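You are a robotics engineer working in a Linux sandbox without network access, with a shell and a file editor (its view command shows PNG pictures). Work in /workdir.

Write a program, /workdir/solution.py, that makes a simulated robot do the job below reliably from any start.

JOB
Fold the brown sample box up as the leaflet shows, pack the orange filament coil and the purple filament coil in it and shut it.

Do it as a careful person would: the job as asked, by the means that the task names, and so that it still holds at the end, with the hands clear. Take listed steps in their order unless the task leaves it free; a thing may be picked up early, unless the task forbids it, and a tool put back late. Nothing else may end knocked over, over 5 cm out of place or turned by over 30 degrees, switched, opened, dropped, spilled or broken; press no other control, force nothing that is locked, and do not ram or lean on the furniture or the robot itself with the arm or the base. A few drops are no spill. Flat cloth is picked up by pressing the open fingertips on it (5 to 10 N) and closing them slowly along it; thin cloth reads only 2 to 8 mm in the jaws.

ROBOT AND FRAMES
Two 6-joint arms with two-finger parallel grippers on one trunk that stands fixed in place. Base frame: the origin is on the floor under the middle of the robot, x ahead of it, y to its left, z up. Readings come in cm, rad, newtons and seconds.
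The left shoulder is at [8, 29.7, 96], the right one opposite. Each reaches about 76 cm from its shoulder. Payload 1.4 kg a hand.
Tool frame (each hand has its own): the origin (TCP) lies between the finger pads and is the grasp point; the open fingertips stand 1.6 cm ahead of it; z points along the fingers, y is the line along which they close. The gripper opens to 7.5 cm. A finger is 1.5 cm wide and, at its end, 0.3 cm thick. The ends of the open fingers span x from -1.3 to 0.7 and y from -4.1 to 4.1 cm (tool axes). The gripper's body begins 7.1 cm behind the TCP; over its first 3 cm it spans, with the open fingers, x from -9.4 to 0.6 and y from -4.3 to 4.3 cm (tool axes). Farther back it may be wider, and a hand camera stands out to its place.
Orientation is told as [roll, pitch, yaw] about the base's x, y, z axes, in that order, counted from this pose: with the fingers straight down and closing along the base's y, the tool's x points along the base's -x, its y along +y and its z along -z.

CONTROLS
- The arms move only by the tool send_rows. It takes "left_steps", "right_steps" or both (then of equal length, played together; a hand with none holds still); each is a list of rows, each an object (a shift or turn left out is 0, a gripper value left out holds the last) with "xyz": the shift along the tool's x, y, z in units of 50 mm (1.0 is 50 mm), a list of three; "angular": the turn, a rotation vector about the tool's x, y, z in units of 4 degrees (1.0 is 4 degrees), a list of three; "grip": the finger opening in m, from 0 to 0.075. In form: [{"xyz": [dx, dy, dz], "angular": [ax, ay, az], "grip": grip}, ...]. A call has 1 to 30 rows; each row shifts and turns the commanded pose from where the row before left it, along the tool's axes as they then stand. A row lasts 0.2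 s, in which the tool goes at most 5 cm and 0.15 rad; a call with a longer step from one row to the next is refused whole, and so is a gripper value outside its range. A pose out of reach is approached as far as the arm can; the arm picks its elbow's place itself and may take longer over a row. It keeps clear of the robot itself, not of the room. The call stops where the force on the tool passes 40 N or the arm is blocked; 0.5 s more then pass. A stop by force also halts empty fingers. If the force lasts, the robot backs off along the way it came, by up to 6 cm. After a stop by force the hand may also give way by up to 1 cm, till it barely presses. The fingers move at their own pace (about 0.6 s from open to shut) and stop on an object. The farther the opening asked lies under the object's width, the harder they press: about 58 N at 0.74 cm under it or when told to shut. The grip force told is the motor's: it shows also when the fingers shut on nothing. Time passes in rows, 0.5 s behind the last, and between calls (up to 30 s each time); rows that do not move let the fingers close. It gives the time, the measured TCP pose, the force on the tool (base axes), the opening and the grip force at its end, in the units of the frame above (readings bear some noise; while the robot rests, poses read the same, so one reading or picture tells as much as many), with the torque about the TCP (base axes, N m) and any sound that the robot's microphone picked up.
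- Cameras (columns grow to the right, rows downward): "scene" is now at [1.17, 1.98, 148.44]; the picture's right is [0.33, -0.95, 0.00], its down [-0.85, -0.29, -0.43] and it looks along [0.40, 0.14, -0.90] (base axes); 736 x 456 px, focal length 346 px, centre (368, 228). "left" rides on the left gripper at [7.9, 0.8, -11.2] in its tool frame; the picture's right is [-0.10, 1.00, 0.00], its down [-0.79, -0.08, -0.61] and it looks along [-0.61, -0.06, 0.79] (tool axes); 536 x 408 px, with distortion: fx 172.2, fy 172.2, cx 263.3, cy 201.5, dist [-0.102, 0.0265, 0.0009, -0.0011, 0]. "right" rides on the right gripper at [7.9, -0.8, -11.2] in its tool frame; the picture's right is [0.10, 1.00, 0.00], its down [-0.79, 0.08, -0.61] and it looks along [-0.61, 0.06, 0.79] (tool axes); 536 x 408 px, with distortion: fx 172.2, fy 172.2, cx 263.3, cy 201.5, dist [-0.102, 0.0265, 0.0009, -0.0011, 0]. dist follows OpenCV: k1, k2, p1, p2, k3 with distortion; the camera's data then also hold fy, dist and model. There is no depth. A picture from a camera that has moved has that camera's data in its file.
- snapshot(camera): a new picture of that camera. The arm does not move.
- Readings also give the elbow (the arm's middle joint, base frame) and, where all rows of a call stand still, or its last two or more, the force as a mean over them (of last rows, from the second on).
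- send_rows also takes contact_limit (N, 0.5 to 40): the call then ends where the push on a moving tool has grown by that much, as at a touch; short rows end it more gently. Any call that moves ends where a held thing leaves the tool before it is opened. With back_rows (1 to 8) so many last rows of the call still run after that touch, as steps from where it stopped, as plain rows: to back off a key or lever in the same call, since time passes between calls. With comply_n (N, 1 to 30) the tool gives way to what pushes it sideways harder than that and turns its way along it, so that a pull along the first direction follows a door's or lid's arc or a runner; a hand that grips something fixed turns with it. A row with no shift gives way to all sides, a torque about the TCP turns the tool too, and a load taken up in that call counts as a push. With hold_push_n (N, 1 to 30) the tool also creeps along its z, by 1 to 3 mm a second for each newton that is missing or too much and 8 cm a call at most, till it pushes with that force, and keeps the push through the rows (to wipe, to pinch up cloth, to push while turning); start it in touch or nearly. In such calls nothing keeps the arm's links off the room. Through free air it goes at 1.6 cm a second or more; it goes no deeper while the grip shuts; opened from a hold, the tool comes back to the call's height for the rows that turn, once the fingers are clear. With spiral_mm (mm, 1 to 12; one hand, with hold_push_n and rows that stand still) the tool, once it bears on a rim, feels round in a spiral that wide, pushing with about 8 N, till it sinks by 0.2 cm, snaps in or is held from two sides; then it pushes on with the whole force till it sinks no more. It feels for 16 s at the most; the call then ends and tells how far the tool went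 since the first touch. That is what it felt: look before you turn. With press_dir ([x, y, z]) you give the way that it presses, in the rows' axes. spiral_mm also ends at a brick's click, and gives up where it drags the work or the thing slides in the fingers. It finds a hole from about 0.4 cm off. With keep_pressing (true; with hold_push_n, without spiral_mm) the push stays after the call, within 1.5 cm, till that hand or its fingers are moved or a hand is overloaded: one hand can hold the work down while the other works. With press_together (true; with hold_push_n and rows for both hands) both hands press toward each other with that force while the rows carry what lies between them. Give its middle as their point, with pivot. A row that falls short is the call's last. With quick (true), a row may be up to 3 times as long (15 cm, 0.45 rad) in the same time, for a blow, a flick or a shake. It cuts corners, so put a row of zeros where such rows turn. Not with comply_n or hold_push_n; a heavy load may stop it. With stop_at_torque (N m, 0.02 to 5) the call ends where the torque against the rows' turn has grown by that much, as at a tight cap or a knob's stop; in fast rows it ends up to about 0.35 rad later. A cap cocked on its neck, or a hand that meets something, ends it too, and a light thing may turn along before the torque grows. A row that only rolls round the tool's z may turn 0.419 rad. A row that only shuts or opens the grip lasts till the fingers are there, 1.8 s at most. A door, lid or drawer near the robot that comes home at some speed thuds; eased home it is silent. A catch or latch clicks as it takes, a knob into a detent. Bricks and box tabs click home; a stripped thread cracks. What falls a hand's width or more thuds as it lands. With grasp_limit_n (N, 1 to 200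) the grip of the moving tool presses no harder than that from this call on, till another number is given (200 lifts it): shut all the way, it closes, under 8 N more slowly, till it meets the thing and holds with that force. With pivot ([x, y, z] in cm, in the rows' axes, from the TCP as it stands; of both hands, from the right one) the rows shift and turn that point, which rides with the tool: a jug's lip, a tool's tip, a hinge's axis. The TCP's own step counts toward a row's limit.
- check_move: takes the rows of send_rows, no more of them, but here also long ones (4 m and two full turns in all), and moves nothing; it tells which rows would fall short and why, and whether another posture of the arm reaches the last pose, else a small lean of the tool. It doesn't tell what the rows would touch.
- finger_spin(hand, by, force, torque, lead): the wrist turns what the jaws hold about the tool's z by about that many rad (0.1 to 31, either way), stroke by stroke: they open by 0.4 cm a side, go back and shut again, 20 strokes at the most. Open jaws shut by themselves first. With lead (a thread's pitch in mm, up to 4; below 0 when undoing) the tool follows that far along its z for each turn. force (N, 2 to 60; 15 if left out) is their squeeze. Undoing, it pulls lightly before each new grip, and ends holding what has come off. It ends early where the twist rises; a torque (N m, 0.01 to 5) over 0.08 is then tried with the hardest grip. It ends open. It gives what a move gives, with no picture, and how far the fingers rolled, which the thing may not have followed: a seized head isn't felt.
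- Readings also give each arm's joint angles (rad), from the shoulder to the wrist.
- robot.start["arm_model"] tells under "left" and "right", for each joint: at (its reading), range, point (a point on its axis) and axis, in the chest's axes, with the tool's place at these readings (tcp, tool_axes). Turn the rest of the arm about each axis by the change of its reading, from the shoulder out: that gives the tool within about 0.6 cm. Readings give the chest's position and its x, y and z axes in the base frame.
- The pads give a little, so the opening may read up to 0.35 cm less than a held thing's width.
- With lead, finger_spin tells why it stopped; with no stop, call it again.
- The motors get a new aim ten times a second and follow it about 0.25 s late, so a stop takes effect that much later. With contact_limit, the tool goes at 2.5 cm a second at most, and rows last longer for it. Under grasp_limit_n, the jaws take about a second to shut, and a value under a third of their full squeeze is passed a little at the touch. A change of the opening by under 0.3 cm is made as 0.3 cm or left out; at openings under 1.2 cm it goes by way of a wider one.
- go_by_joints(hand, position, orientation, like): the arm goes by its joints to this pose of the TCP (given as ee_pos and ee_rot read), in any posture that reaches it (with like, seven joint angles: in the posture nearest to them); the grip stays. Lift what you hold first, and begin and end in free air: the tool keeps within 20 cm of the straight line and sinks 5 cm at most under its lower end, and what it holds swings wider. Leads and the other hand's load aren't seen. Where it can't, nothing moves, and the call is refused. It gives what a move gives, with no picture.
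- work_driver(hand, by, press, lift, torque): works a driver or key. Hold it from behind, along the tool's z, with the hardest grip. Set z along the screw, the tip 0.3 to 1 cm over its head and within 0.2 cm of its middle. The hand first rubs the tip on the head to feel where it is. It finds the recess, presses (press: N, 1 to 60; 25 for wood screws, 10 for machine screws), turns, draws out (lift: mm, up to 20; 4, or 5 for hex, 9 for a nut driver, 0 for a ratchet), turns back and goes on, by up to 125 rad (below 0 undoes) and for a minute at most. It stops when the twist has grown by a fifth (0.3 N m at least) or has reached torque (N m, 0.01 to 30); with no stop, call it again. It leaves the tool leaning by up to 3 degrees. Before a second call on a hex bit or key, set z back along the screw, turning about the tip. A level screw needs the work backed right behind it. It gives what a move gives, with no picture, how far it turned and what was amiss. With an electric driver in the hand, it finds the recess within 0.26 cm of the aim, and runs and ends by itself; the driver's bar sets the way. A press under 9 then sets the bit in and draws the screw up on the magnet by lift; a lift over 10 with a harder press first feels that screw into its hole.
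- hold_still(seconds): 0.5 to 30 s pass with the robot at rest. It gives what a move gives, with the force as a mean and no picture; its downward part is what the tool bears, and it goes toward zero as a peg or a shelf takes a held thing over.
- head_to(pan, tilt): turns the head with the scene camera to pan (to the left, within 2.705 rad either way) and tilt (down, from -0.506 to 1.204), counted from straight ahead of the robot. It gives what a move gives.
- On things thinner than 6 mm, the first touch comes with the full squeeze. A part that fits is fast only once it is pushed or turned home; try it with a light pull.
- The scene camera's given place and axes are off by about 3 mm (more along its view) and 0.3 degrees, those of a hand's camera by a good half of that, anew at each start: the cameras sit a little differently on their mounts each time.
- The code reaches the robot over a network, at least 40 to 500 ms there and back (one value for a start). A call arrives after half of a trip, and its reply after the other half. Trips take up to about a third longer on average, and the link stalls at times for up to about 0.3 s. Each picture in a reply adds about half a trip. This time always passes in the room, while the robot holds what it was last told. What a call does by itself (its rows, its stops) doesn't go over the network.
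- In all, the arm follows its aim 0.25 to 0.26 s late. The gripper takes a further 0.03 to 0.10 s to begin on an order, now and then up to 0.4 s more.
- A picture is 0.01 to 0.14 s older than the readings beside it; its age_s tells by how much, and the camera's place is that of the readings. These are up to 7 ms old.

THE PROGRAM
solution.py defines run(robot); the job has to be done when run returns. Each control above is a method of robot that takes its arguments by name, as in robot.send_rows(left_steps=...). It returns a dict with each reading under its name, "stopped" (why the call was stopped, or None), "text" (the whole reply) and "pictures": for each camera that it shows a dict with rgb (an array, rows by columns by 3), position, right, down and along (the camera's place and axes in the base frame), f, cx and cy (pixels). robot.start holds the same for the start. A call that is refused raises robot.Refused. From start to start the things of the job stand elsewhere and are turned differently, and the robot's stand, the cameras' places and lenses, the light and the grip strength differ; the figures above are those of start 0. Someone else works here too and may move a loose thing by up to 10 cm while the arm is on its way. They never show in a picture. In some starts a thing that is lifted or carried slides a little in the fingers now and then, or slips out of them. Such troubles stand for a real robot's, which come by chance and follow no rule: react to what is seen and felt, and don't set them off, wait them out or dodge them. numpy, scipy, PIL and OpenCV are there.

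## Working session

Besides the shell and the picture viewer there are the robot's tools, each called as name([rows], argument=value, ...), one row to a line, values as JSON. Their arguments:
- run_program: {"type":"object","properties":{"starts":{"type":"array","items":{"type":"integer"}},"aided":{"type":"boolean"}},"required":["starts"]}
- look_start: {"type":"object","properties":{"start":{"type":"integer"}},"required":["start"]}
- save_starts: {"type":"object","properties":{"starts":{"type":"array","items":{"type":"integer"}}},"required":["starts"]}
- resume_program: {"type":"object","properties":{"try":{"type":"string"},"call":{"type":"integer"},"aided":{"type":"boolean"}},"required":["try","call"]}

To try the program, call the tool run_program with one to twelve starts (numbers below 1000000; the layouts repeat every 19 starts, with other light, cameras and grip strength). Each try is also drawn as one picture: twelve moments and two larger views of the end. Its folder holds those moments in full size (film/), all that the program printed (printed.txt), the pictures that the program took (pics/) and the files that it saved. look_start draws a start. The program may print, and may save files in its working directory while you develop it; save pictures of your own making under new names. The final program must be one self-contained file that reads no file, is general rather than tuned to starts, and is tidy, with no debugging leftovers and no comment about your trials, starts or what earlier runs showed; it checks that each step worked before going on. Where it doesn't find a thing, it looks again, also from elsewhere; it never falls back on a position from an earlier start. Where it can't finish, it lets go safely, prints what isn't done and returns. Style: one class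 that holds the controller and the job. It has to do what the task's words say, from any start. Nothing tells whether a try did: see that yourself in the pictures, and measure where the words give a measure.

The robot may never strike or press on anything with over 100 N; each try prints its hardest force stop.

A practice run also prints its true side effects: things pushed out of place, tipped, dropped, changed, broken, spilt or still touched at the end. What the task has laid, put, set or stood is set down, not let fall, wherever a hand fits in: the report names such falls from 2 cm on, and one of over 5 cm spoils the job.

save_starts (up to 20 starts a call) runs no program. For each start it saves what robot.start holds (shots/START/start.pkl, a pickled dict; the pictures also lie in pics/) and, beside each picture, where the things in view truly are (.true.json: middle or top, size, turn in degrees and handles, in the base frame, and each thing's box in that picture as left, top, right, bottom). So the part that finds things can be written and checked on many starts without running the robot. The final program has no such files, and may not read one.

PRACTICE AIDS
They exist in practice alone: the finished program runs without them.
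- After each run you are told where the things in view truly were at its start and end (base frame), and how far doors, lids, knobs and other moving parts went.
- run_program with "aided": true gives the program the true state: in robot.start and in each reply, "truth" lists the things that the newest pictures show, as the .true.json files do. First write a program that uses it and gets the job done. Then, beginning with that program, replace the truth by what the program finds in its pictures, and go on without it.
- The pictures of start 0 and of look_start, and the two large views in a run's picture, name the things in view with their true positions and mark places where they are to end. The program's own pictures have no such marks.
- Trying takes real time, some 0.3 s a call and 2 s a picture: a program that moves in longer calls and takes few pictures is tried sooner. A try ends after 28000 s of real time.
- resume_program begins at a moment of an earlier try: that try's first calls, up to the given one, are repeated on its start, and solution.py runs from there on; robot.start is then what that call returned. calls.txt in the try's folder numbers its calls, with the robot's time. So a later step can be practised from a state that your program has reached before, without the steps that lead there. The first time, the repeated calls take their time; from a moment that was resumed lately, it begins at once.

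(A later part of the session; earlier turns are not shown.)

View /workdir/v/a.png

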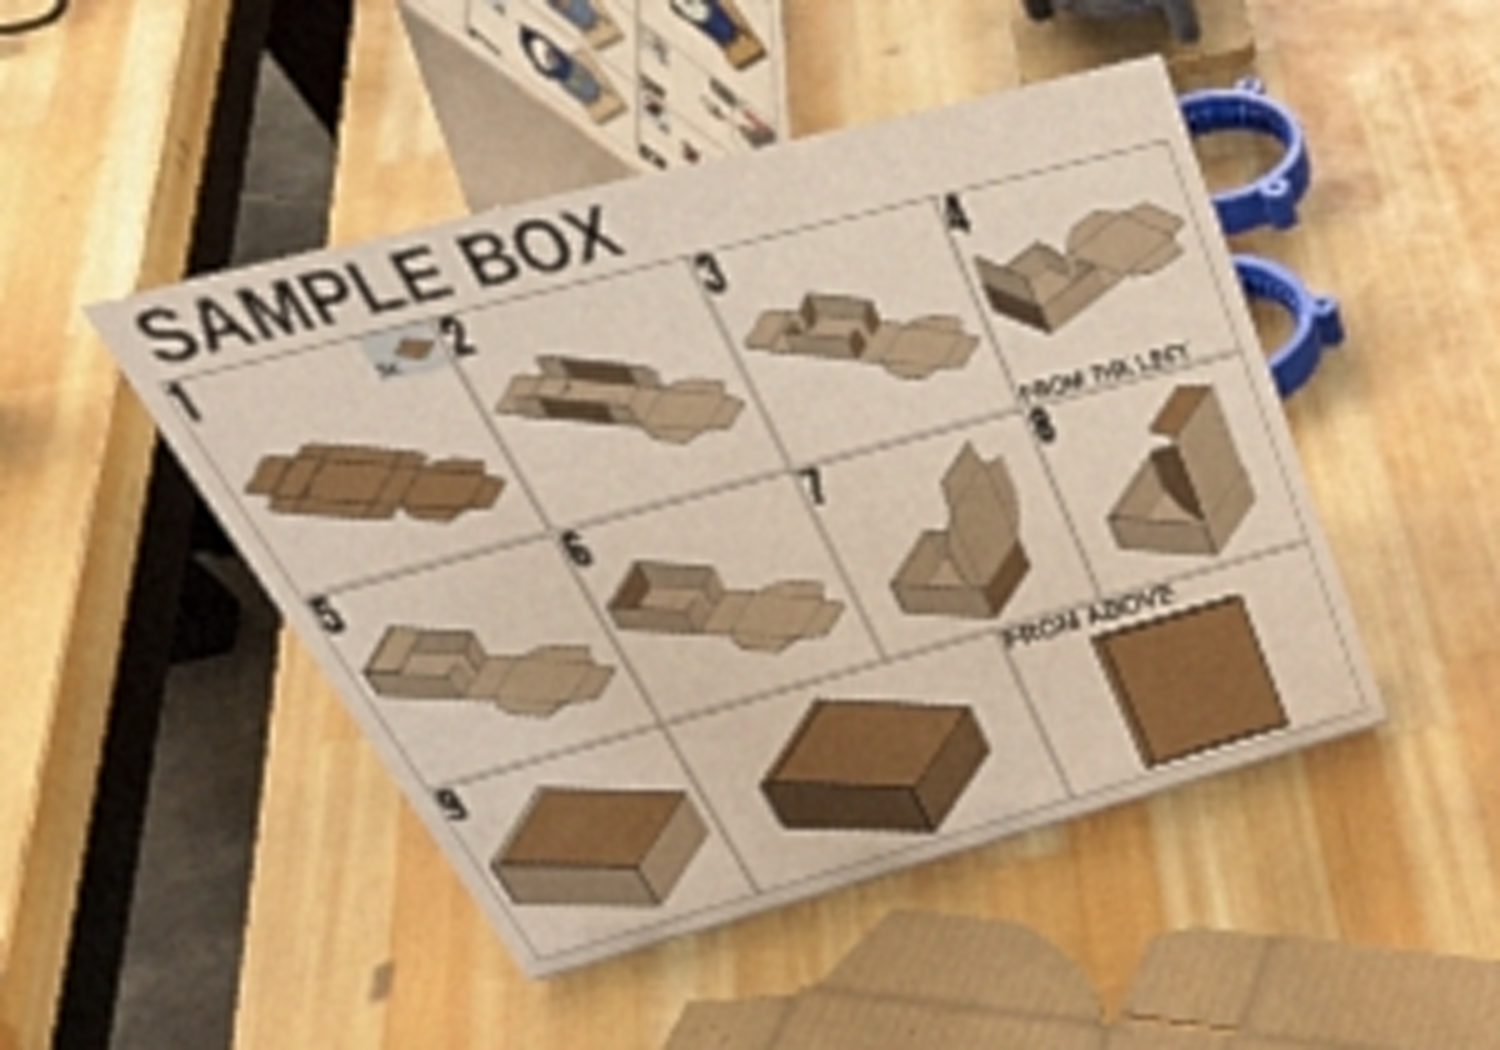

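```bash
cd /workdir; python3 -m pip list 2>/dev/null | head -40; which gcc g++ cc; cat > lib0.py <<'E'
import numpy as np, pickle, time, os
from scipy.spatial.transform import Rotation as Rot
R0=np.diag([-1.,1.,-1.])
def rpy2R(r): return Rot.from_euler('xyz',r).as_matrix()@R0
def R2rpy(R): return Rot.from_matrix(R@R0).as_euler('xyz')
def rv(v): return Rot.from_rotvec(v).as_matrix()
def logR(R): return Rot.from_matrix(R).as_rotvec()
def Rz(d): return rv([0,0,np.radians(d)])
def Ry(d): return rv([0,np.radians(d),0])
def Rx(d): return rv([np.radians(d),0,0])
def unit(v): v=np.array(v,float); return v/np.linalg.norm(v)
class X:
    def __init__(s,robot):
        s.r=robot; s.last=robot.start; s.log=[robot.start]
        s.cmd={h:s.meas(h) for h in('left','right')}
    def meas(s,h): return np.array(s.last[h+'_ee_pos'],float), rpy2R(s.last[h+'_ee_rot'])
    def rec(s,r):
        s.log.append(r)
        if 'left_ee_pos' in r: s.last=r
        return r
    def path(s,h,pts,step=3.,astep=.12):
        p,R=s.cmd[h]; out=[]
        for q,Q,*g in pts:
            q=np.array(q,float); Q=R if Q is None else Q
            w=logR(R.T@Q)
            n=int(max(1,np.ceil(np.linalg.norm(q-p)/step),np.ceil(np.linalg.norm(w)/astep)))
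            for k in range(1,n+1): out.append((p+(q-p)*k/n,R@rv(w*k/n),g[0] if g else None))
            p,R=q,Q
        return out
    def rows(s,h,poses):
        p,R=s.cmd[h]; rows=[]
        for q,Q,g in poses:
            row={'xyz':(R.T@(q-p)/5).tolist(),'angular':(np.degrees(logR(R.T@Q))/4).tolist()}
            if g is not None: row['grip']=g/100
            rows.append(row); p,R=q,Q
        s.cmd[h]=(p,R); return rows
    def move(s,left=None,right=None,step=3.,astep=.12,**kw):
        P={h:s.path(h,v,step,astep) for h,v in(('left',left),('right',right)) if v}
        n=max(map(len,P.values()))
        for v in P.values(): v+= [v[-1]]*(n-len(v))
        for i in range(0,n,30):
            r=s.rec(s.r.send_rows(**{h+'_steps':s.rows(h,v[i:i+30]) for h,v in P.items()},**kw))
            if r['stopped']: print('STOPPED',r['stopped']); break
        for h in P: s.show(h)
        return r
    def show(s,h):
        p,R=s.meas(h); c,C=s.cmd[h]
        print(f"t={s.last['clock']:.1f} {h} cmd",c.round(2),'err',(p-c).round(2),np.degrees(logR(R@C.T)).round(1),'F',s.last[h+'_contact_force'],'gap',s.last[h+'_finger_gap'],'q',s.last[h+'_joint angles'])
    def snap(s,c): return s.rec(s.r.snapshot(camera=c))
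    def save(s): pickle.dump(s.log,open('log.pkl','wb'))
E
cat > exp.py <<'E'
def run(robot):
    print(os.getcwd(), [m for m in dir(robot) if not m.startswith('_')])
    x=X(robot)
    try:
        for i in range(3):
            r=x.move(left=[x.cmd['left']])
        print(r['text']); print(r.keys(), r['pictures'].keys())
        r=x.move(left=[([36,25,105],R0)]); 
        for i in range(3):
            r=x.move(left=[x.cmd['left']])
        # leaflet
        x.move(left=[([52,22,88],Ry(-25)@R0)])
        r=x.snap('left'); print(r['text'])
        x.move(left=[([55,28,92],Ry(-35)@R0)]); x.snap('left')
        x.move(left=[([55,14,92],Ry(-35)@R0)]); x.snap('left')
        # blank from above
        for v in (35,22,10,0):
            x.move(left=[([36.8+(v-16)*.466-2,v,85],Rz(-25)@Ry(25)@R0)]); x.snap('left')
        # gripper
        x.move(left=[([36,8,92],Rz(-70)@Ry(-35)@R0)],right=[([36,-8,92],R0)]); x.snap('left'); x.snap('scene')
        x.move(right=[([36,-8,92],Rz(-45)@R0)]); x.snap('left')
        x.move(right=[([36,-8,92],Rz(-90)@R0)]); x.snap('left')
        x.move(right=[([36,-8,92],Rz(-90)@R0,0)]*4); x.snap('left');x.snap('right')
        x.move(right=[([36,-8,92],R0,0)]); x.snap('left')
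        x.move(right=[([36,-8,92],Rz(45)@R0,0)]); x.snap('left')
    finally:
        x.save()
E
cat lib0.py exp.py > solution.py
```

```text
which: no gcc in (/usr/local/sbin:/usr/local/bin:/usr/sbin:/usr/bin:/sbin:/bin)
which: no g++ in (/usr/local/sbin:/usr/local/bin:/usr/sbin:/usr/bin:/sbin:/bin)
which: no cc in (/usr/local/sbin:/usr/local/bin:/usr/sbin:/usr/bin:/sbin:/bin)
```

run_program(starts=[0], aided=true)

```text
start 0: the program ran to its end; ended at 36 s after 35 calls; force stops 0; side effects: none; picture: runs/002_start0/film.png
truly, at the start (base frame, cm): brown sample box middle [36.8, 16.1, 74.1], turned -25.0 degrees; orange filament coil middle [33.5, -9.5, 75.0], turned 175.0 degrees; brown sample box inside top [36.8, 16.3, 74.3], turned -25.0 degrees; purple filament coil middle [61.1, -3.7, 74.8], turned 91.0 degrees; brown sample box back wall middle [41.4, 26.2, 74.1], turned to 0.0 degrees (shut 90.0, open 0.0); brown sample box left back ear middle [31.7, 30.3, 74.2], turned to 0.0 degrees (shut 90.0, open 0.0); brown sample box left side middle [27.2, 20.5, 74.2], turned to -0.0 degrees (shut 90.0, open 0.0); brown sample box lid middle [45.8, 35.8, 74.1], turned to 0.0 degrees (shut 90.0, open 0.0); brown sample box left lid wing middle [37.3, 40.0, 74.1], turned to 0.0 degrees (shut 90.0, open 0.0); brown sample box right back ear middle [50.8, 21.5, 74.2], turned to 0.0 degrees (shut 90.0, open 0.0); brown sample box right side middle [46.4, 11.7, 74.1], turned to 0.0 degrees (shut 90.0, open 0.0); brown sample box right lid wing middle [54.5, 32.1, 74.1], turned to 0.0 degrees (shut 90.0, open 0.0); brown sample box left front ear middle [22.7, 10.7, 74.2], turned to 0.0 degrees (shut 90.0, open 0.0); brown sample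 box front wall middle [32.1, 6.0, 74.2], turned to -0.0 degrees (shut 90.0, open 0.0); brown sample box wall top middle [30.8, 3.1, 74.2], turned to -0.0 degrees (shut 90.0, open 0.0); brown sample box lid flap middle [50.0, 44.9, 74.1], turned to -0.0 degrees (shut 90.0, open 0.0)
truly, at the end (base frame, cm): brown sample box middle [36.8, 16.1, 74.1], turned -25.0 degrees; orange filament coil middle [33.5, -9.5, 75.0], turned 175.0 degrees; brown sample box inside top [36.8, 16.3, 74.3], turned -25.0 degrees; purple filament coil middle [61.1, -3.7, 74.8], turned 91.0 degrees; brown sample box front wall middle [32.1, 6.0, 74.2], turned to -0.0 degrees (shut 90.0, open 0.0); brown sample box wall top middle [30.8, 3.1, 74.2], turned to -0.0 degrees (shut 90.0, open 0.0); brown sample box right front ear middle [41.9, 1.9, 74.1], turned to -0.0 degrees (shut 90.0, open 0.0); brown sample box inner wall middle [29.5, 0.2, 74.1], turned to -0.0 degrees (shut 90.0, open 0.0); brown sample box right side middle [46.4, 11.7, 74.1], turned to 0.0 degrees (shut 90.0, open 0.0); brown sample box left front ear middle [22.7, 10.7, 74.2], turned to 0.0 degrees (shut 90.0, open 0.0); brown sample box left side middle [27.2, 20.5, 74.2], turned to -0.0 degrees (shut 90.0, open 0.0); brown sample box back wall middle [41.4, 26.2, 74.1], turned to 0.0 degrees (shut 90.0, open 0.0); brown sample box right back ear middle [50.8, 21.5, 74.2], turned to 0.0 degrees (shut 90.0, open 0.0); brown sample box left back ear middle [31.7, 30.3, 74.2], turned to 0.0 degrees (shut 90.0, open 0.0); brown sample box lid middle [45.8, 35.8, 74.1], turned to 0.0 degrees (shut 90.0, open 0.0); brown sample box left lid wing middle [37.3, 40.0, 74.1], turned to 0.0 degrees (shut 90.0, open 0.0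)
truly, parts that move: brown sample box back wall turns from 90 (shut) to 0 (open) degrees: 0 at the start, 0 to 0 on the way, 0 at the end; brown sample box left back ear turns from 90 (shut) to 0 (open) degrees: 0 at the start, 0 to 0 on the way, 0 at the end; brown sample box left side turns from 90 (shut) to 0 (open) degrees: -0 at the start, -0 to -0 on the way, -0 at the end; brown sample box lid turns from 90 (shut) to 0 (open) degrees: 0 at the start, 0 to 0 on the way, 0 at the end; brown sample box left lid wing turns from 90 (shut) to 0 (open) degrees: 0 at the start, 0 to 0 on the way, 0 at the end; brown sample box right back ear turns from 90 (shut) to 0 (open) degrees: 0 at the start, 0 to 0 on the way, 0 at the end; brown sample box right side turns from 90 (shut) to 0 (open) degrees: 0 at the start, 0 to 0 on the way, 0 at the end; brown sample box right lid wing turns from 90 (shut) to 0 (open) degrees: 0 at the start, 0 to 0 on the way, 0 at the end
4] F [-5.5, 2.0, -3.5] gap 7.51 q [0.136, 0.286, 0.0, 1.323, 1.518, 1.573, 0.129]
t=5.6 left cmd [ 36.  25. 105.] err [-0.19  0.37 -2.75] [-0.  -0.8 -0.4] F [-5.8, 1.5, -4.2] gap 7.51 q [0.136, 0.286, 0.0, 1.323, 1.518, 1.573, 0.129]
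t=6.4 left cmd [ 36.  25. 105.] err [-0.19  0.37 -2.75] [-0.  -0.8 -0.4] F [-5.3, 1.3, -4.3] gap 7.51 q [0.136, 0.286, 0.0, 1.323, 1.518, 1.573, 0.129]
t=8.9 left cmd [52. 22. 88.] err [ 0.32  0.31 -1.51] [-0.3 -0.6 -0.7] F [0.5, 0.2, 2.8] gap 7.51 q [0.173, 0.586, 0.0, 1.543, 0.569, 1.634, 0.148]
taken
t=10.3 left cmd [55. 28. 92.] err [-0.32  0.14 -3.51] [0.4 1.8 1.4] F [6.5, -0.1, 0.3] gap 7.51 q [0.049, 0.527, 0.0, 1.597, 0.438, 1.618, 0.056]
t=12.1 left cmd [55. 14. 92.] err [-0.17  0.05 -1.93] [-0.6 -1.2 -1.9] F [-7.4, 3.3, -1.4] gap 7.51 q [0.351, 0.585, 0.0, 1.463, 0.485, 1.747, 0.264]
t=14.9 left cmd [43.65 35.   85.  ] err [ 0.4  -0.29 -2.55] [-0.7 -2.4  1.6] F [-9.2, -0.6, 0.4] gap 7.51 q [-0.01, 1.096, 0.0, 0.915, 1.491, 1.733, -0.387]
t=16.7 left cmd [37.6 22.  85. ] err [-0.1   0.74 -3.11] [ 0.6  2.1 -1.8] F [7.9, -2.4, -1.2] gap 7.51 q [0.288, 0.965, 0.0, 1.244, 1.401, 1.648, -0.164]
t=18.5 left cmd [32. 10. 85.] err [-0.2   0.92 -3.09] [ 0.8  0.9 -1.9] F [-1.8, 1.2, -0.8] gap 7.51 q [0.595, 0.941, 0.0, 1.278, 1.377, 1.522, 0.117]
t=20.1 left cmd [27.34  0.   85.  ] err [ 0.54  0.33 -2.43] [-1.5 -1.9 -1.8] F [-5.6, 6.6, 0.9] gap 7.51 q [0.831, 1.033, 0.0, 1.035, 1.442, 1.428, 0.335]
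t=23.3 left cmd [36.  8. 92.] err [-0.12  0.14 -2.97] [1.3 1.1 1.1] F [2.9, -2.6, 0.6] gap 7.51 q [0.538, 0.159, 0.0, 2.066, 0.443, 1.218, -0.576]
t=23.3 right cmd [36. -8. 92.] err [-0.49 -0.43  0.08] [-0.   0.1  1.2] F [-5.9, -3.8, -2.6] gap 7.51 q [0.569, 0.524, 0.0, 1.398, 1.223, 1.569, 0.548]
t=25.7 right cmd [36. -8. 92.] err [-0.36 -0.05 -0.59] [-0.8  1.6  2.5] F [5.3, 3.6, 1.4] gap 7.51 q [0.524, 0.466, 0.0, 1.513, 1.194, 1.569, 1.264]
t=28.1 right cmd [36. -8. 92.] err [-0.12 -0.22 -0.48] [-0.7  1.3  3.4] F [4.9, 2.7, -0.1] gap 7.51 q [0.524, 0.337, 0.0, 1.688, 1.141, 1.569, 2.035]
t=30.1 right cmd [36. -8. 92.] err [-0.08 -0.2  -0.49] [-0.5  1.2  3.4] F [5.3, 3.2, 1.1] gap 0.0 q [0.522, 0.337, 0.0, 1.689, 1.138, 1.569, 2.035]
t=33.9 right cmd [36. -8. 92.] err [ 0.   -0.23  0.16] [ 0.5 -0.7 -0.1] F [-5.7, -3.8, -2.0] gap 0.0 q [0.564, 0.527, 0.0, 1.386, 1.213, 1.569, 0.565]
t=36.1 right cmd [36. -8. 92.] err [-0.02 -0.27  0.19] [ 0.5 -0.5 -0. ] F [-2.5, -1.7, -1.0] gap 0.0 q [0.642, 0.557, 0.0, 1.337, 1.236, 1.569, -0.141]
```

```bash
cd /workdir; ls runs runs/002_start0 runs/002_start0/pics | head -80; head -c 2800 runs/002_start0/printed.txt; head -20 runs/002_start0/calls.txt | cut -c1-200
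```

```text
runs:
002_start0

runs/002_start0:
calls.txt
film
film.png
log.pkl
pics
printed.txt
solution.py

runs/002_start0/pics:
000_left.json
000_left.png
000_right.json
000_right.png
000_scene.json
000_scene.png
010_left.json
010_left.png
012_left.json
012_left.png
015_left.json
015_left.png
017_left.json
017_left.png
019_left.json
019_left.png
022_left.json
022_left.png
024_left.json
024_left.png
026_left.json
026_left.png
027_scene.json
027_scene.png
029_left.json
029_left.png
031_left.json
031_left.png
034_left.json
034_left.png
035_right.json
035_right.png
037_left.json
037_left.png
040_left.json
040_left.png
/workdir/runs/002_start0 ['Refused', 'start']
t=0.8 left cmd [35.86 25.53 94.9 ] err [0.02 0.   0.  ] [0. 0. 0.] F [0.6, 0.7, -0.8] gap 7.51 q [0.133, 0.284, 0.0, 1.623, 1.232, 1.574, 0.124]
t=1.7 left cmd [35.86 25.53 94.9 ] err [0.02 0.   0.  ] [0. 0. 0.] F [0.0, -0.2, 0.1] gap 7.51 q [0.133, 0.284, 0.0, 1.623, 1.232, 1.574, 0.124]
t=2.5 left cmd [35.86 25.53 94.9 ] err [0.02 0.   0.  ] [0. 0. 0.] F [0.1, 0.9, 0.3] gap 7.51 q [0.133, 0.284, 0.0, 1.623, 1.232, 1.574, 0.124]
clock: 2.5
left_ee_pos: [35.88, 25.53, 94.9]
left_ee_rot: [0.002, -0.004, -0.009]
left_contact_force: [0.1, 0.9, 0.3]
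left_mean force: [0.08, -0.15, 0.22]
left_wrist_torque: [0.04, 0.01, 0.04]
left_finger_gap: 7.51
left_grip_force: 0.0
left_joint angles: [0.133, 0.284, 0.0, 1.623, 1.232, 1.574, 0.124]
left_elbow: [15.3, 28.79, 121.3]
right_ee_pos: [28.45, -42.38, 98.33]
right_ee_rot: [0.0, 0.017, -0.012]
right_contact_force: [0.1, 0.5, -0.1]
right_mean force: [0.23, 0.02, -0.08]
right_wrist_torque: [0.0, -0.01, 0.0]
right_finger_gap: 7.51
right_grip_force: 0.1
right_joint angles: [-0.429, 0.105, 0.0, 1.705, 1.347, 1.58, -0.417]
right_elbow: [10.29, -32.01, 122.29]
left joints allow a turn about the tool's z of: [2.269, -1.92]
chest position: [0.01, -0.0, 96.02]
chest axes: [[1.0, 0.0, 0.0], [0.0, 1.0, 0.0], [0.0, 0.0, 1.0]]
head pan, tilt: [0.33, 1.129]
dict_keys(['stopped', 'text', 'clock', 'left_ee_pos', 'left_ee_rot', 'left_contact_force', 'left_mean force', 'left_wrist_torque', 'left_finger_gap', 'left_grip_force', 'left_joint angles', 'left_elbow', 'right_ee_pos', 'right_ee_rot', 'right_contact_force', 'right_mean force', 'right_wrist_torque', 'right_finger_gap', 'right_grip_force', 'right_joint angles', 'right_elbow', "left joints allow a turn about the tool's z of", 'chest position', 'chest axes', 'head pan, tilt', 'truth', 'pictures']) dict_keys([])
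t=3.9 left cmd [ 36.  25. 105.] err [-0.05  0.41 -2.79] [-0.  -1.2 -0.4] F [-4.3, 1.1, -3.8] gap 7.51 q [0.134, 0.286, 0.0, 1.325, 1.511, 1.573, 0.127]
t=4.8 left cmd [ 36.  25. 105.] err [-0.2   0.38 -2.76] [-0.  -0.8 -0.4] F [-5.5, 2.0, -3.5] gap 7.51 q [0.136, 0.286, 0.0, 1.323, 1.518, 1.573, 0.129]
t=5.6 left cmd [ 36.  25. 105.] err [-0.19  0.37 -2.75] [-0.  -0.8 -0.4] F [-5.8, 1.5, -4.2] gap 7.51 q [0.136, 0.286, 0.0, 1.323, 1.518, 1.573, 0.129]
t=6.4 left cmd [ 36.  25. 105.] err [-0.19  0.37 -2.75] [-0.  -0.8 -0.4] F [-5.3, 1.3, -4.3] gap 7.51 q [0.136, 0.286, 0.0, 1.323, 1.518, 1.573, 0.129]
t=8.9 left cmd [52. 22. 88.] err [ 0.32  0.31 -1.51] [-0.3 -0.6 -0.7] F [0.5, 0.2, 2.8] gap 7.51 q [0.173, 0.586, 0.0, 1.543, 0.569, 1.634, 0.148]
taken
t=10.3 left cmd [55. 28. 92.] err [-0.32  0.14 -3.51] [0.4 1.8 1.4] F [6.5, -0.1, 0.3] gap 7.51 q [0.049, 0.527, 0.0, 1.597, 0.438, 1.618, 0.056]
t=12.1 left cmd [55. 14. 92.] err1 0.8 s send_rows
2 1.7 s send_rows
3 2.5 s send_rows
4 3.9 s send_rows
5 4.8 s send_rows
6 5.6 s send_rows
7 6.4 s send_rows
8 8.9 s send_rows
9 9.0 s snapshot
10 10.3 s send_rows
11 10.4 s snapshot
12 12.1 s send_rows
13 12.2 s snapshot
14 14.9 s send_rows
15 15.0 s snapshot
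16 16.7 s send_rows
17 16.9 s snapshot
18 18.5 s send_rows
19 18.6 s snapshot
20 20.1 s send_rows
```

```bash
cd /workdir; cat > mont.py <<'E'
import sys,cv2,numpy as np
# mont.py out cols scale files...
out,cols,sc=sys.argv[1],int(sys.argv[2]),float(sys.argv[3])
ims=[]
for f in sys.argv[4:]:
    im=cv2.imread(f)
    im=cv2.resize(im,None,fx=sc,fy=sc,interpolation=cv2.INTER_CUBIC if sc>1 else cv2.INTER_AREA)
    cv2.putText(im,f.split('/')[-1][:-4],(4,16),0,.55,(0,255,255),2); ims.append(im)
H=max(i.shape[0] for i in ims);W=max(i.shape[1] for i in ims)
ims=[cv2.copyMakeBorder(i,0,H-i.shape[0],0,W-i.shape[1],0) for i in ims]
while len(ims)%cols: ims.append(np.zeros_like(ims[0]))
cv2.imwrite(out,np.vstack([np.hstack(ims[i:i+cols]) for i in range(0,len(ims),cols)]))
E
P=runs/002_start0/pics
python3 - <<'E'
import cv2,numpy as np
P='runs/002_start0/pics/'
ims=[cv2.resize(cv2.rotate(cv2.imread(P+f),cv2.ROTATE_180),None,fx=1.8,fy=1.8,interpolation=cv2.INTER_CUBIC) for f in ('012_left.png','015_left.png')]
cv2.imwrite('v/a.png',np.hstack(ims))
E
python3 mont.py v/b.png 2 1.4 $P/017_left.png $P/019_left.png $P/022_left.png $P/024_left.png
python3 mont.py v/c.png 3 1.2 $P/026_left.png $P/029_left.png $P/031_left.png $P/034_left.png $P/037_left.png $P/035_right.png; ls $P | tail -5
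```

```text
035_right.png
037_left.json
037_left.png
040_left.json
040_left.png
```

View /workdir/v/a.png

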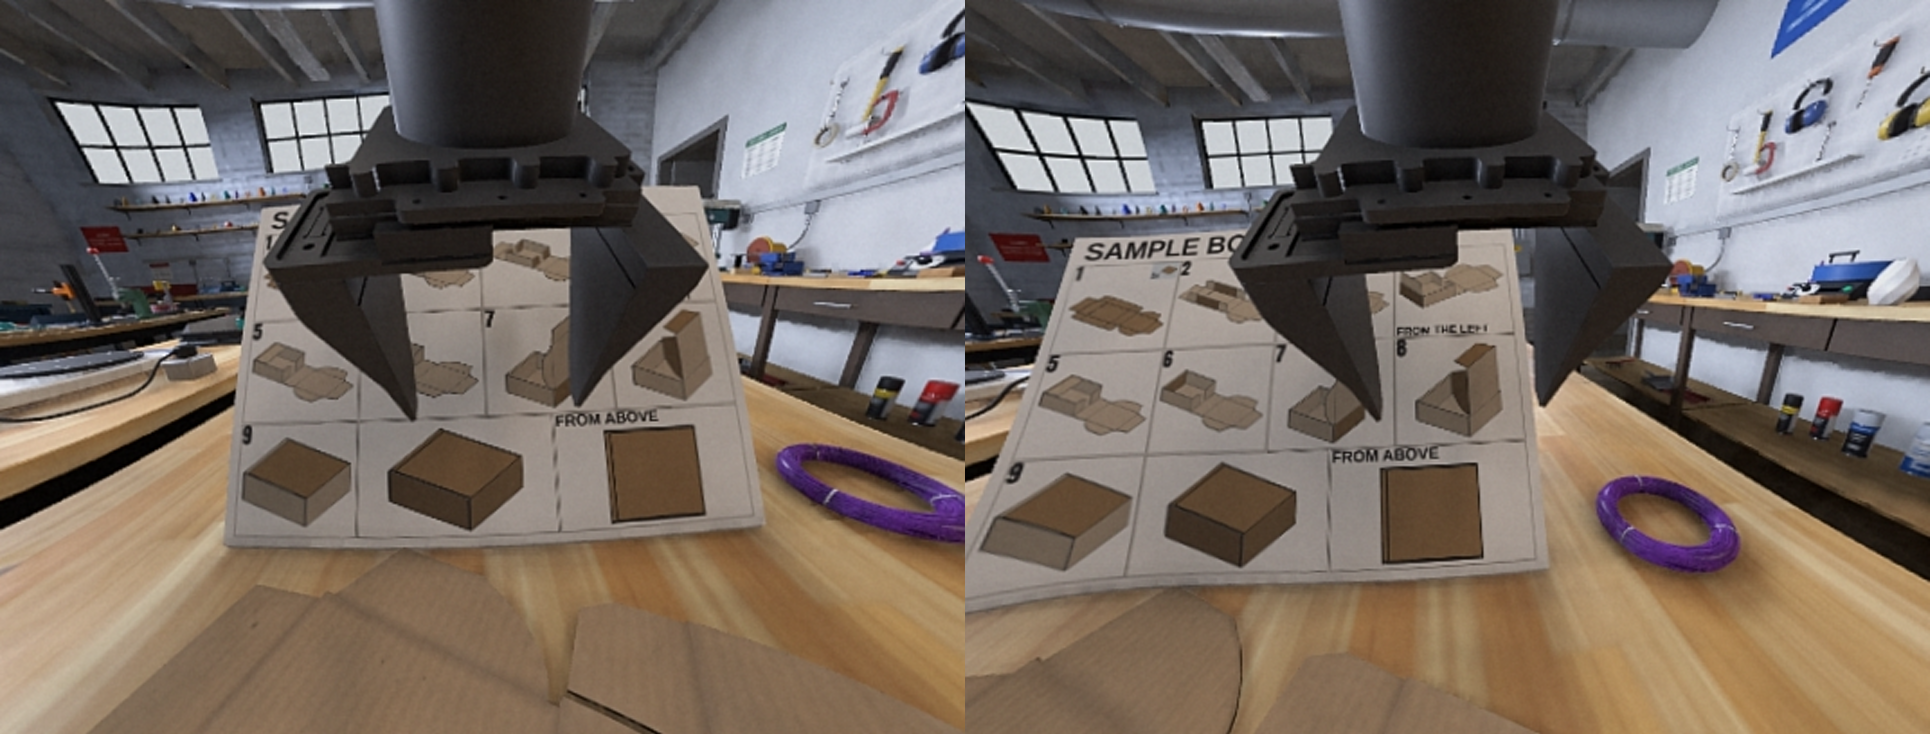

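View /workdir/v/b.png

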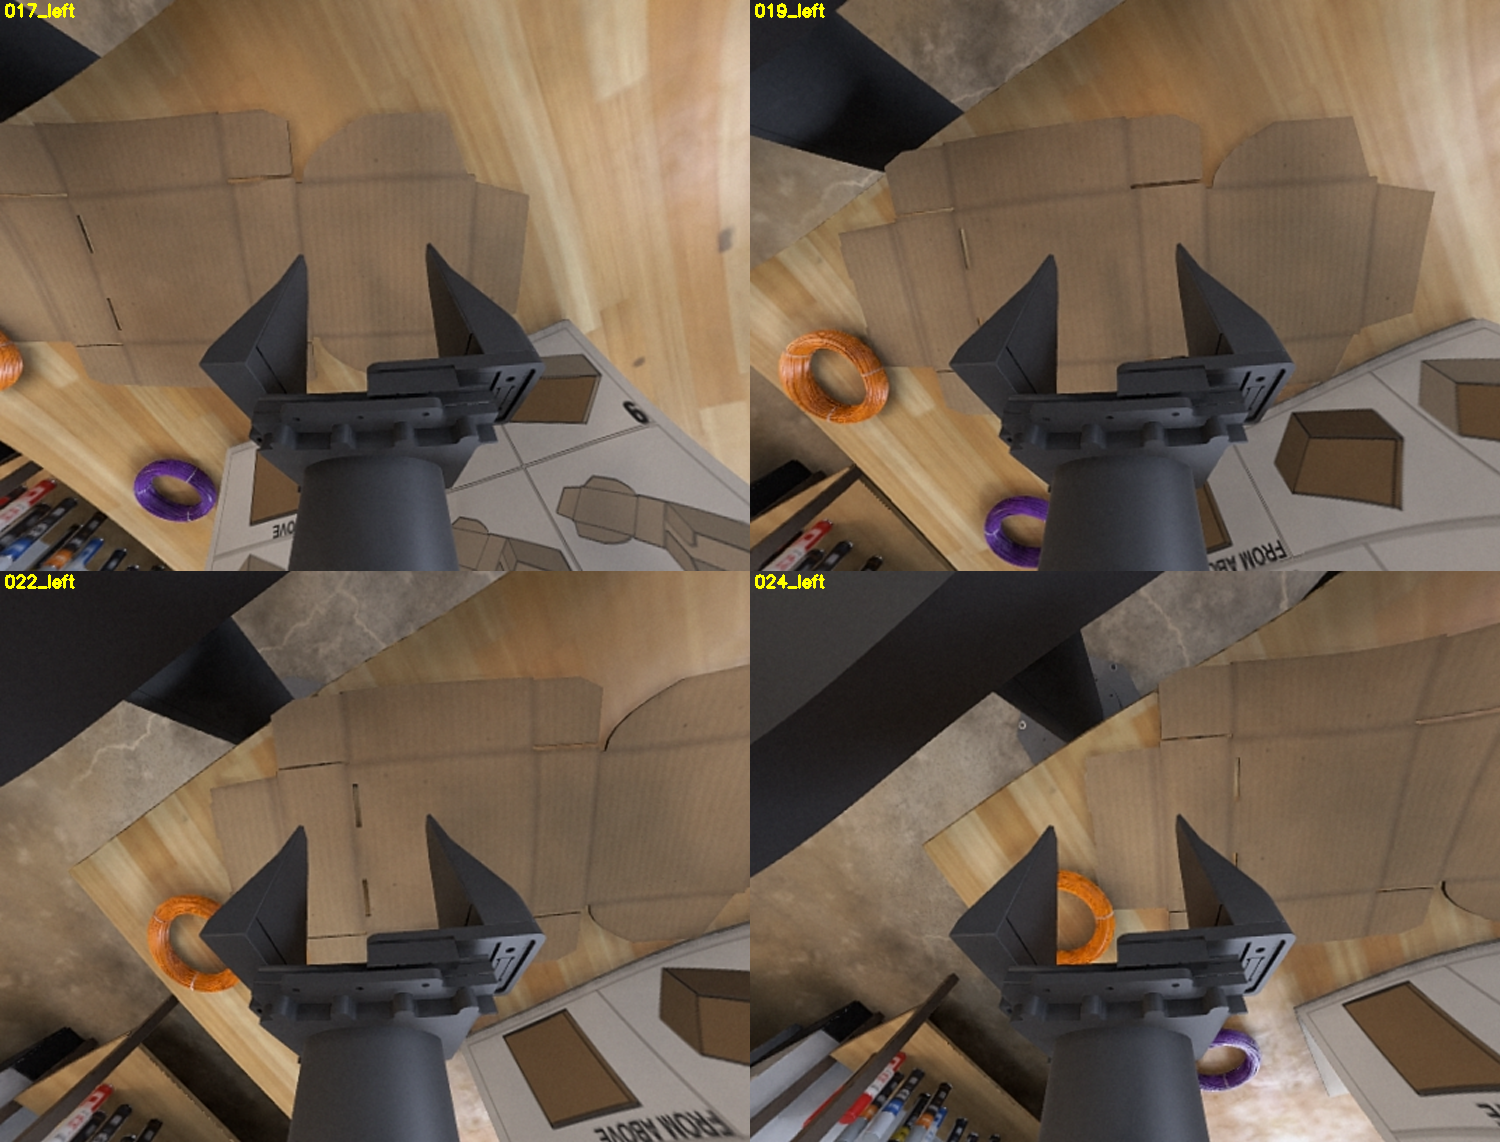

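View /workdir/v/c.png

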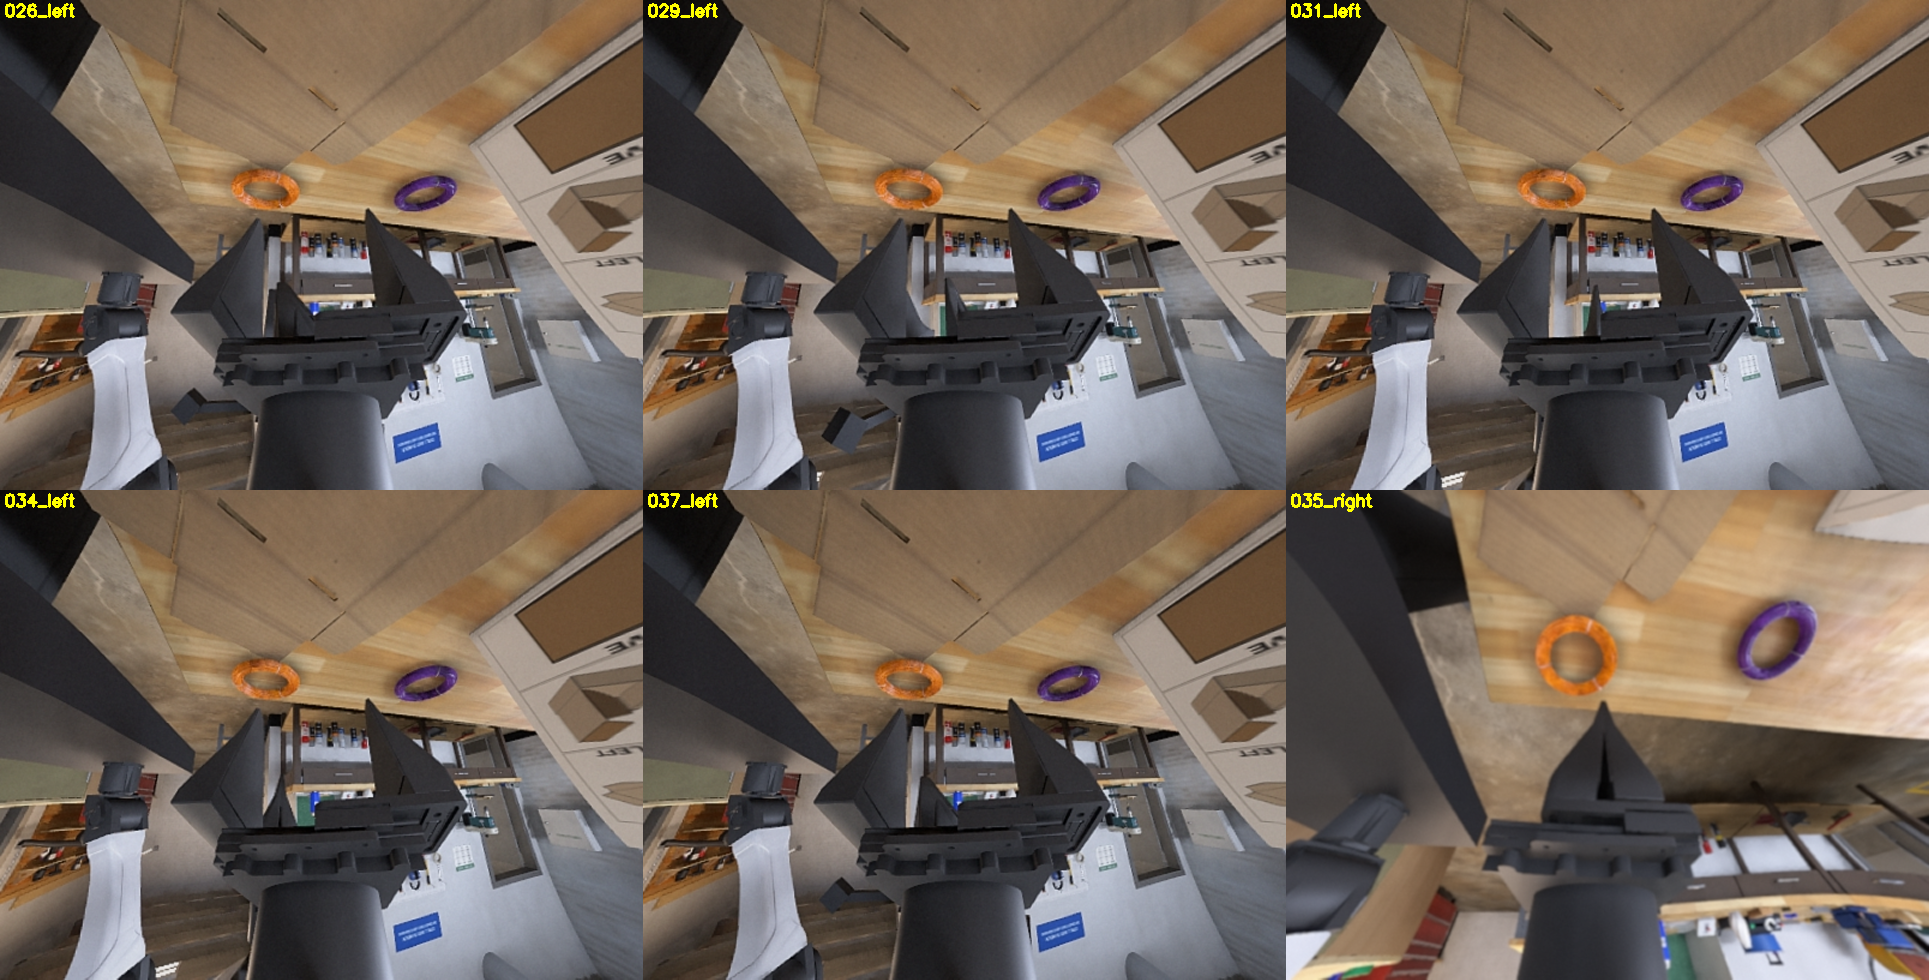

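```bash
cd /workdir; cat > geo.py <<'E'
import json,pickle,numpy as np,collections
acc=collections.defaultdict(list)
def add(T):
    if 'brown sample box' not in T or 'brown sample box lid' not in T: return
    b=T['brown sample box']; c=np.array(b['centre'])
    far=[k for k in ('brown sample box lid flap','brown sample box lid') if k in T][0]
    d=np.array(T[far]['centre'])-c; a=np.arctan2(-d[0],d[1])
    M=np.array([[np.cos(a),np.sin(a),0],[-np.sin(a),np.cos(a),0],[0,0,1]])
    for k,t in T.items():
        if 'pivot' in t and k.startswith('brown'):
            acc[k].append(np.r_[M@(np.array(t['centre'])-c),M@(np.array(t['pivot'])-c),M@t['axis'],t['shut_open'],M@(np.array(t.get('handles',[t['centre']])[0])-c)])
for i in range(19):
    T={}
    for c in ('left','right','scene'):
        for t in json.load(open(f'shots/{i}/pics/000_{c}.true.json'))['things']: T[t['name']]=t
    add(T)
np.set_printoptions(precision=2,suppress=True,linewidth=200)
for k,v in acc.items(): print(k[17:].ljust(16),len(v),np.mean(v,0))
log=pickle.load(open('runs/002_start0/log.pkl','rb'))
for r in log[:14]: print(r.get('clock'),len(r.get('truth',[])),list(r['pictures']),[k for k in r if 'ee_pos' in k])
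print(log[-1]['truth'][:3]); print({k:v for k,v in log[-1]['pictures']['left'].items() if k!='rgb'})
E
python3 geo.py
```

```text
back wall        19 [ 0.01 11.09  0.    0.01  8.17  0.    1.    0.    0.   90.    0.    0.01 11.09  0.  ]
left back ear    19 [-10.54  10.77   0.01 -10.62   7.83   0.     1.     0.     0.    90.     0.    -9.42  13.04   0.01]
left side        19 [-10.56   0.02   0.01  -7.66   0.02   0.    -0.     1.     0.    90.     0.   -10.56   0.02   0.01]
lid              19 [ 0.   21.64  0.   -0.   13.97 -0.03  1.    0.    0.   90.    0.    0.   21.64  0.  ]
left lid wing    19 [ -9.45  21.98   0.    -7.21  21.65   0.    -0.     1.     0.    90.     0.   -11.41  23.4    0.  ]
right back ear   18 [10.55 10.79  0.01 10.63  7.83  0.    1.    0.    0.   90.    0.   10.12 13.05  0.01]
right side       17 [10.57  0.01  0.    7.65  0.01  0.    0.   -1.    0.   90.    0.   10.57  0.01  0.  ]
right lid wing   10 [ 9.44 21.98  0.    7.19 21.64  0.    0.   -1.    0.   90.    0.   11.4  23.39  0.  ]
left front ear   17 [-10.54 -10.74   0.   -10.62  -7.81   0.    -1.    -0.     0.    90.     0.    -9.42 -13.01   0.  ]
front wall       17 [ -0.   -11.06   0.01   0.    -8.14   0.01  -1.    -0.     0.    90.     0.    -0.   -11.06   0.01]
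wall top         17 [  0.   -14.3    0.01   0.   -13.96   0.01  -1.    -0.     0.    90.     0.     0.   -14.3    0.01]
lid flap         5 [-0.   31.71 -0.02  0.02 29.29  0.    1.   -0.    0.   90.    0.   -0.01 33.48 -0.02]
inner wall       11 [  0.01 -17.5    0.     0.01 -14.64   0.    -1.    -0.     0.    90.     0.    -0.   -19.57   0.  ]
right front ear  12 [ 10.56 -10.76   0.01  10.61  -7.79   0.    -1.    -0.     0.    90.     0.    10.12 -13.     0.01]
0.0 16 ['scene', 'right', 'left'] ['left_ee_pos', 'right_ee_pos']
0.8 16 [] ['left_ee_pos', 'right_ee_pos']
1.7 16 [] ['left_ee_pos', 'right_ee_pos']
2.5 16 [] ['left_ee_pos', 'right_ee_pos']
3.9 16 [] ['left_ee_pos', 'right_ee_pos']
4.8 16 [] ['left_ee_pos', 'right_ee_pos']
5.6 16 [] ['left_ee_pos', 'right_ee_pos']
6.4 16 [] ['left_ee_pos', 'right_ee_pos']
8.9 16 [] ['left_ee_pos', 'right_ee_pos']
None 16 ['left'] []
10.3 16 [] ['left_ee_pos', 'right_ee_pos']
None 16 ['left'] []
12.1 16 [] ['left_ee_pos', 'right_ee_pos']
None 16 ['left'] []
[{'name': 'brown sample box', 'centre': [36.8, 16.1, 74.1], 'size': [15.3, 16.3, 0.3], 'yaw': -25.0, 'tilt': 0, 'foot_top_z': [74.0, 74.3]}, {'name': 'orange filament coil', 'centre': [33.5, -9.5, 75.0], 'size': [10.8, 10.8, 1.7], 'yaw': 175.0, 'tilt': 2, 'foot_top_z': [74.0, 76.0]}, {'name': 'brown sample box inside', 'top': [36.8, 16.3, 74.3], 'size': [12.6, 12.6], 'yaw': -25.0}]
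{'position': array([32.06, 20.4 , 93.96]), 'right': array([0.96, 0.28, 0.04]), 'down': array([ 0.05, -0.32,  0.95]), 'along': array([ 0.28, -0.91, -0.32]), 'f': 172.2, 'cx': 263.3, 'cy': 201.5, 'fy': 172.2, 'dist': array([-0.1 ,  0.03,  0.  , -0.  ,  0.  ]), 'model': 'radial', 'age_s': 0.02}
```

```bash
cd /workdir; cat > vis0.py <<'E'
import numpy as np,cv2,pickle,json
from scipy.spatial.transform import Rotation as Rot
from scipy.optimize import least_squares
np.set_printoptions(precision=2,suppress=True,linewidth=200)
class Cam:
    def __init__(s,p):
        s.p=np.array(p['position'],float); R=np.array([p['right'],p['down'],p['along']],float).T
        u,_,vt=np.linalg.svd(R); s.R=u@vt
        s.f=p['f']; s.c=np.array([p['cx'],p['cy']]); s.k=np.array(p.get('dist',np.zeros(5)),float); s.rgb=p.get('rgb')
    def proj(s,P):
        Q=(np.asarray(P,float)-s.p)@s.R; z=np.maximum(Q[...,2],1e-3); x=Q[...,0]/z; y=Q[...,1]/z
        r2=np.minimum(x*x+y*y,20); k1,k2,p1,p2,k3=s.k; g=1+r2*(k1+r2*(k2+r2*k3))
        return np.stack([x*g+2*p1*x*y+p2*(r2+2*x*x),y*g+p1*(r2+2*y*y)+2*p2*x*y],-1)*s.f+s.c
    def ray(s,uv):
        K=np.array([[s.f,0,s.c[0]],[0,s.f,s.c[1]],[0,0,1.]])
        n=cv2.undistortPointsIter(np.array(uv,float).reshape(-1,1,2),K,s.k,None,None,(3,50,1e-9)).reshape(-1,2)
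        return np.c_[n,np.ones(len(n))]@s.R.T
    def hit(s,uv,z):
        d=s.ray(uv); return s.p+d*((z-s.p[2])/d[:,2])[:,None]
def boxT(c,yaw):
    a=np.radians(yaw); return np.array(c,float),np.array([[np.cos(a),-np.sin(a),0],[np.sin(a),np.cos(a),0],[0,0,1]])
def rect(cam,c,R,ur=(-17,17),vr=(-24,37),ppc=25,w=0.15):
    v,u=np.meshgrid(np.arange(vr[1],vr[0],-1/ppc),np.arange(ur[1],ur[0],-1/ppc))
    P=np.stack([u,v,np.full_like(u,w)],-1)@R.T+c
    m=cam.proj(P).astype(np.float32)
    return cv2.remap(cam.rgb[...,::-1],m[...,0],m[...,1],cv2.INTER_CUBIC)
def pics(run,cam=None):
    return [(i,c,p) for i,r in enumerate(pickle.load(open(run+'/log.pkl','rb'))) for c,p in r['pictures'].items() if cam in(None,c)]
E
python3 - <<'E'
from vis0 import *
P=pics('runs/002_start0','left')
c,R=boxT([36.8,16.13,74.15],-24.8)
ims=[rect(Cam(p),c,R,ppc=15) for i,_,p in P[4:8]]
cv2.imwrite('v/a.png',np.vstack([np.hstack(ims[:2]),np.hstack(ims[2:])]))
E
```

```text
(no output)
```

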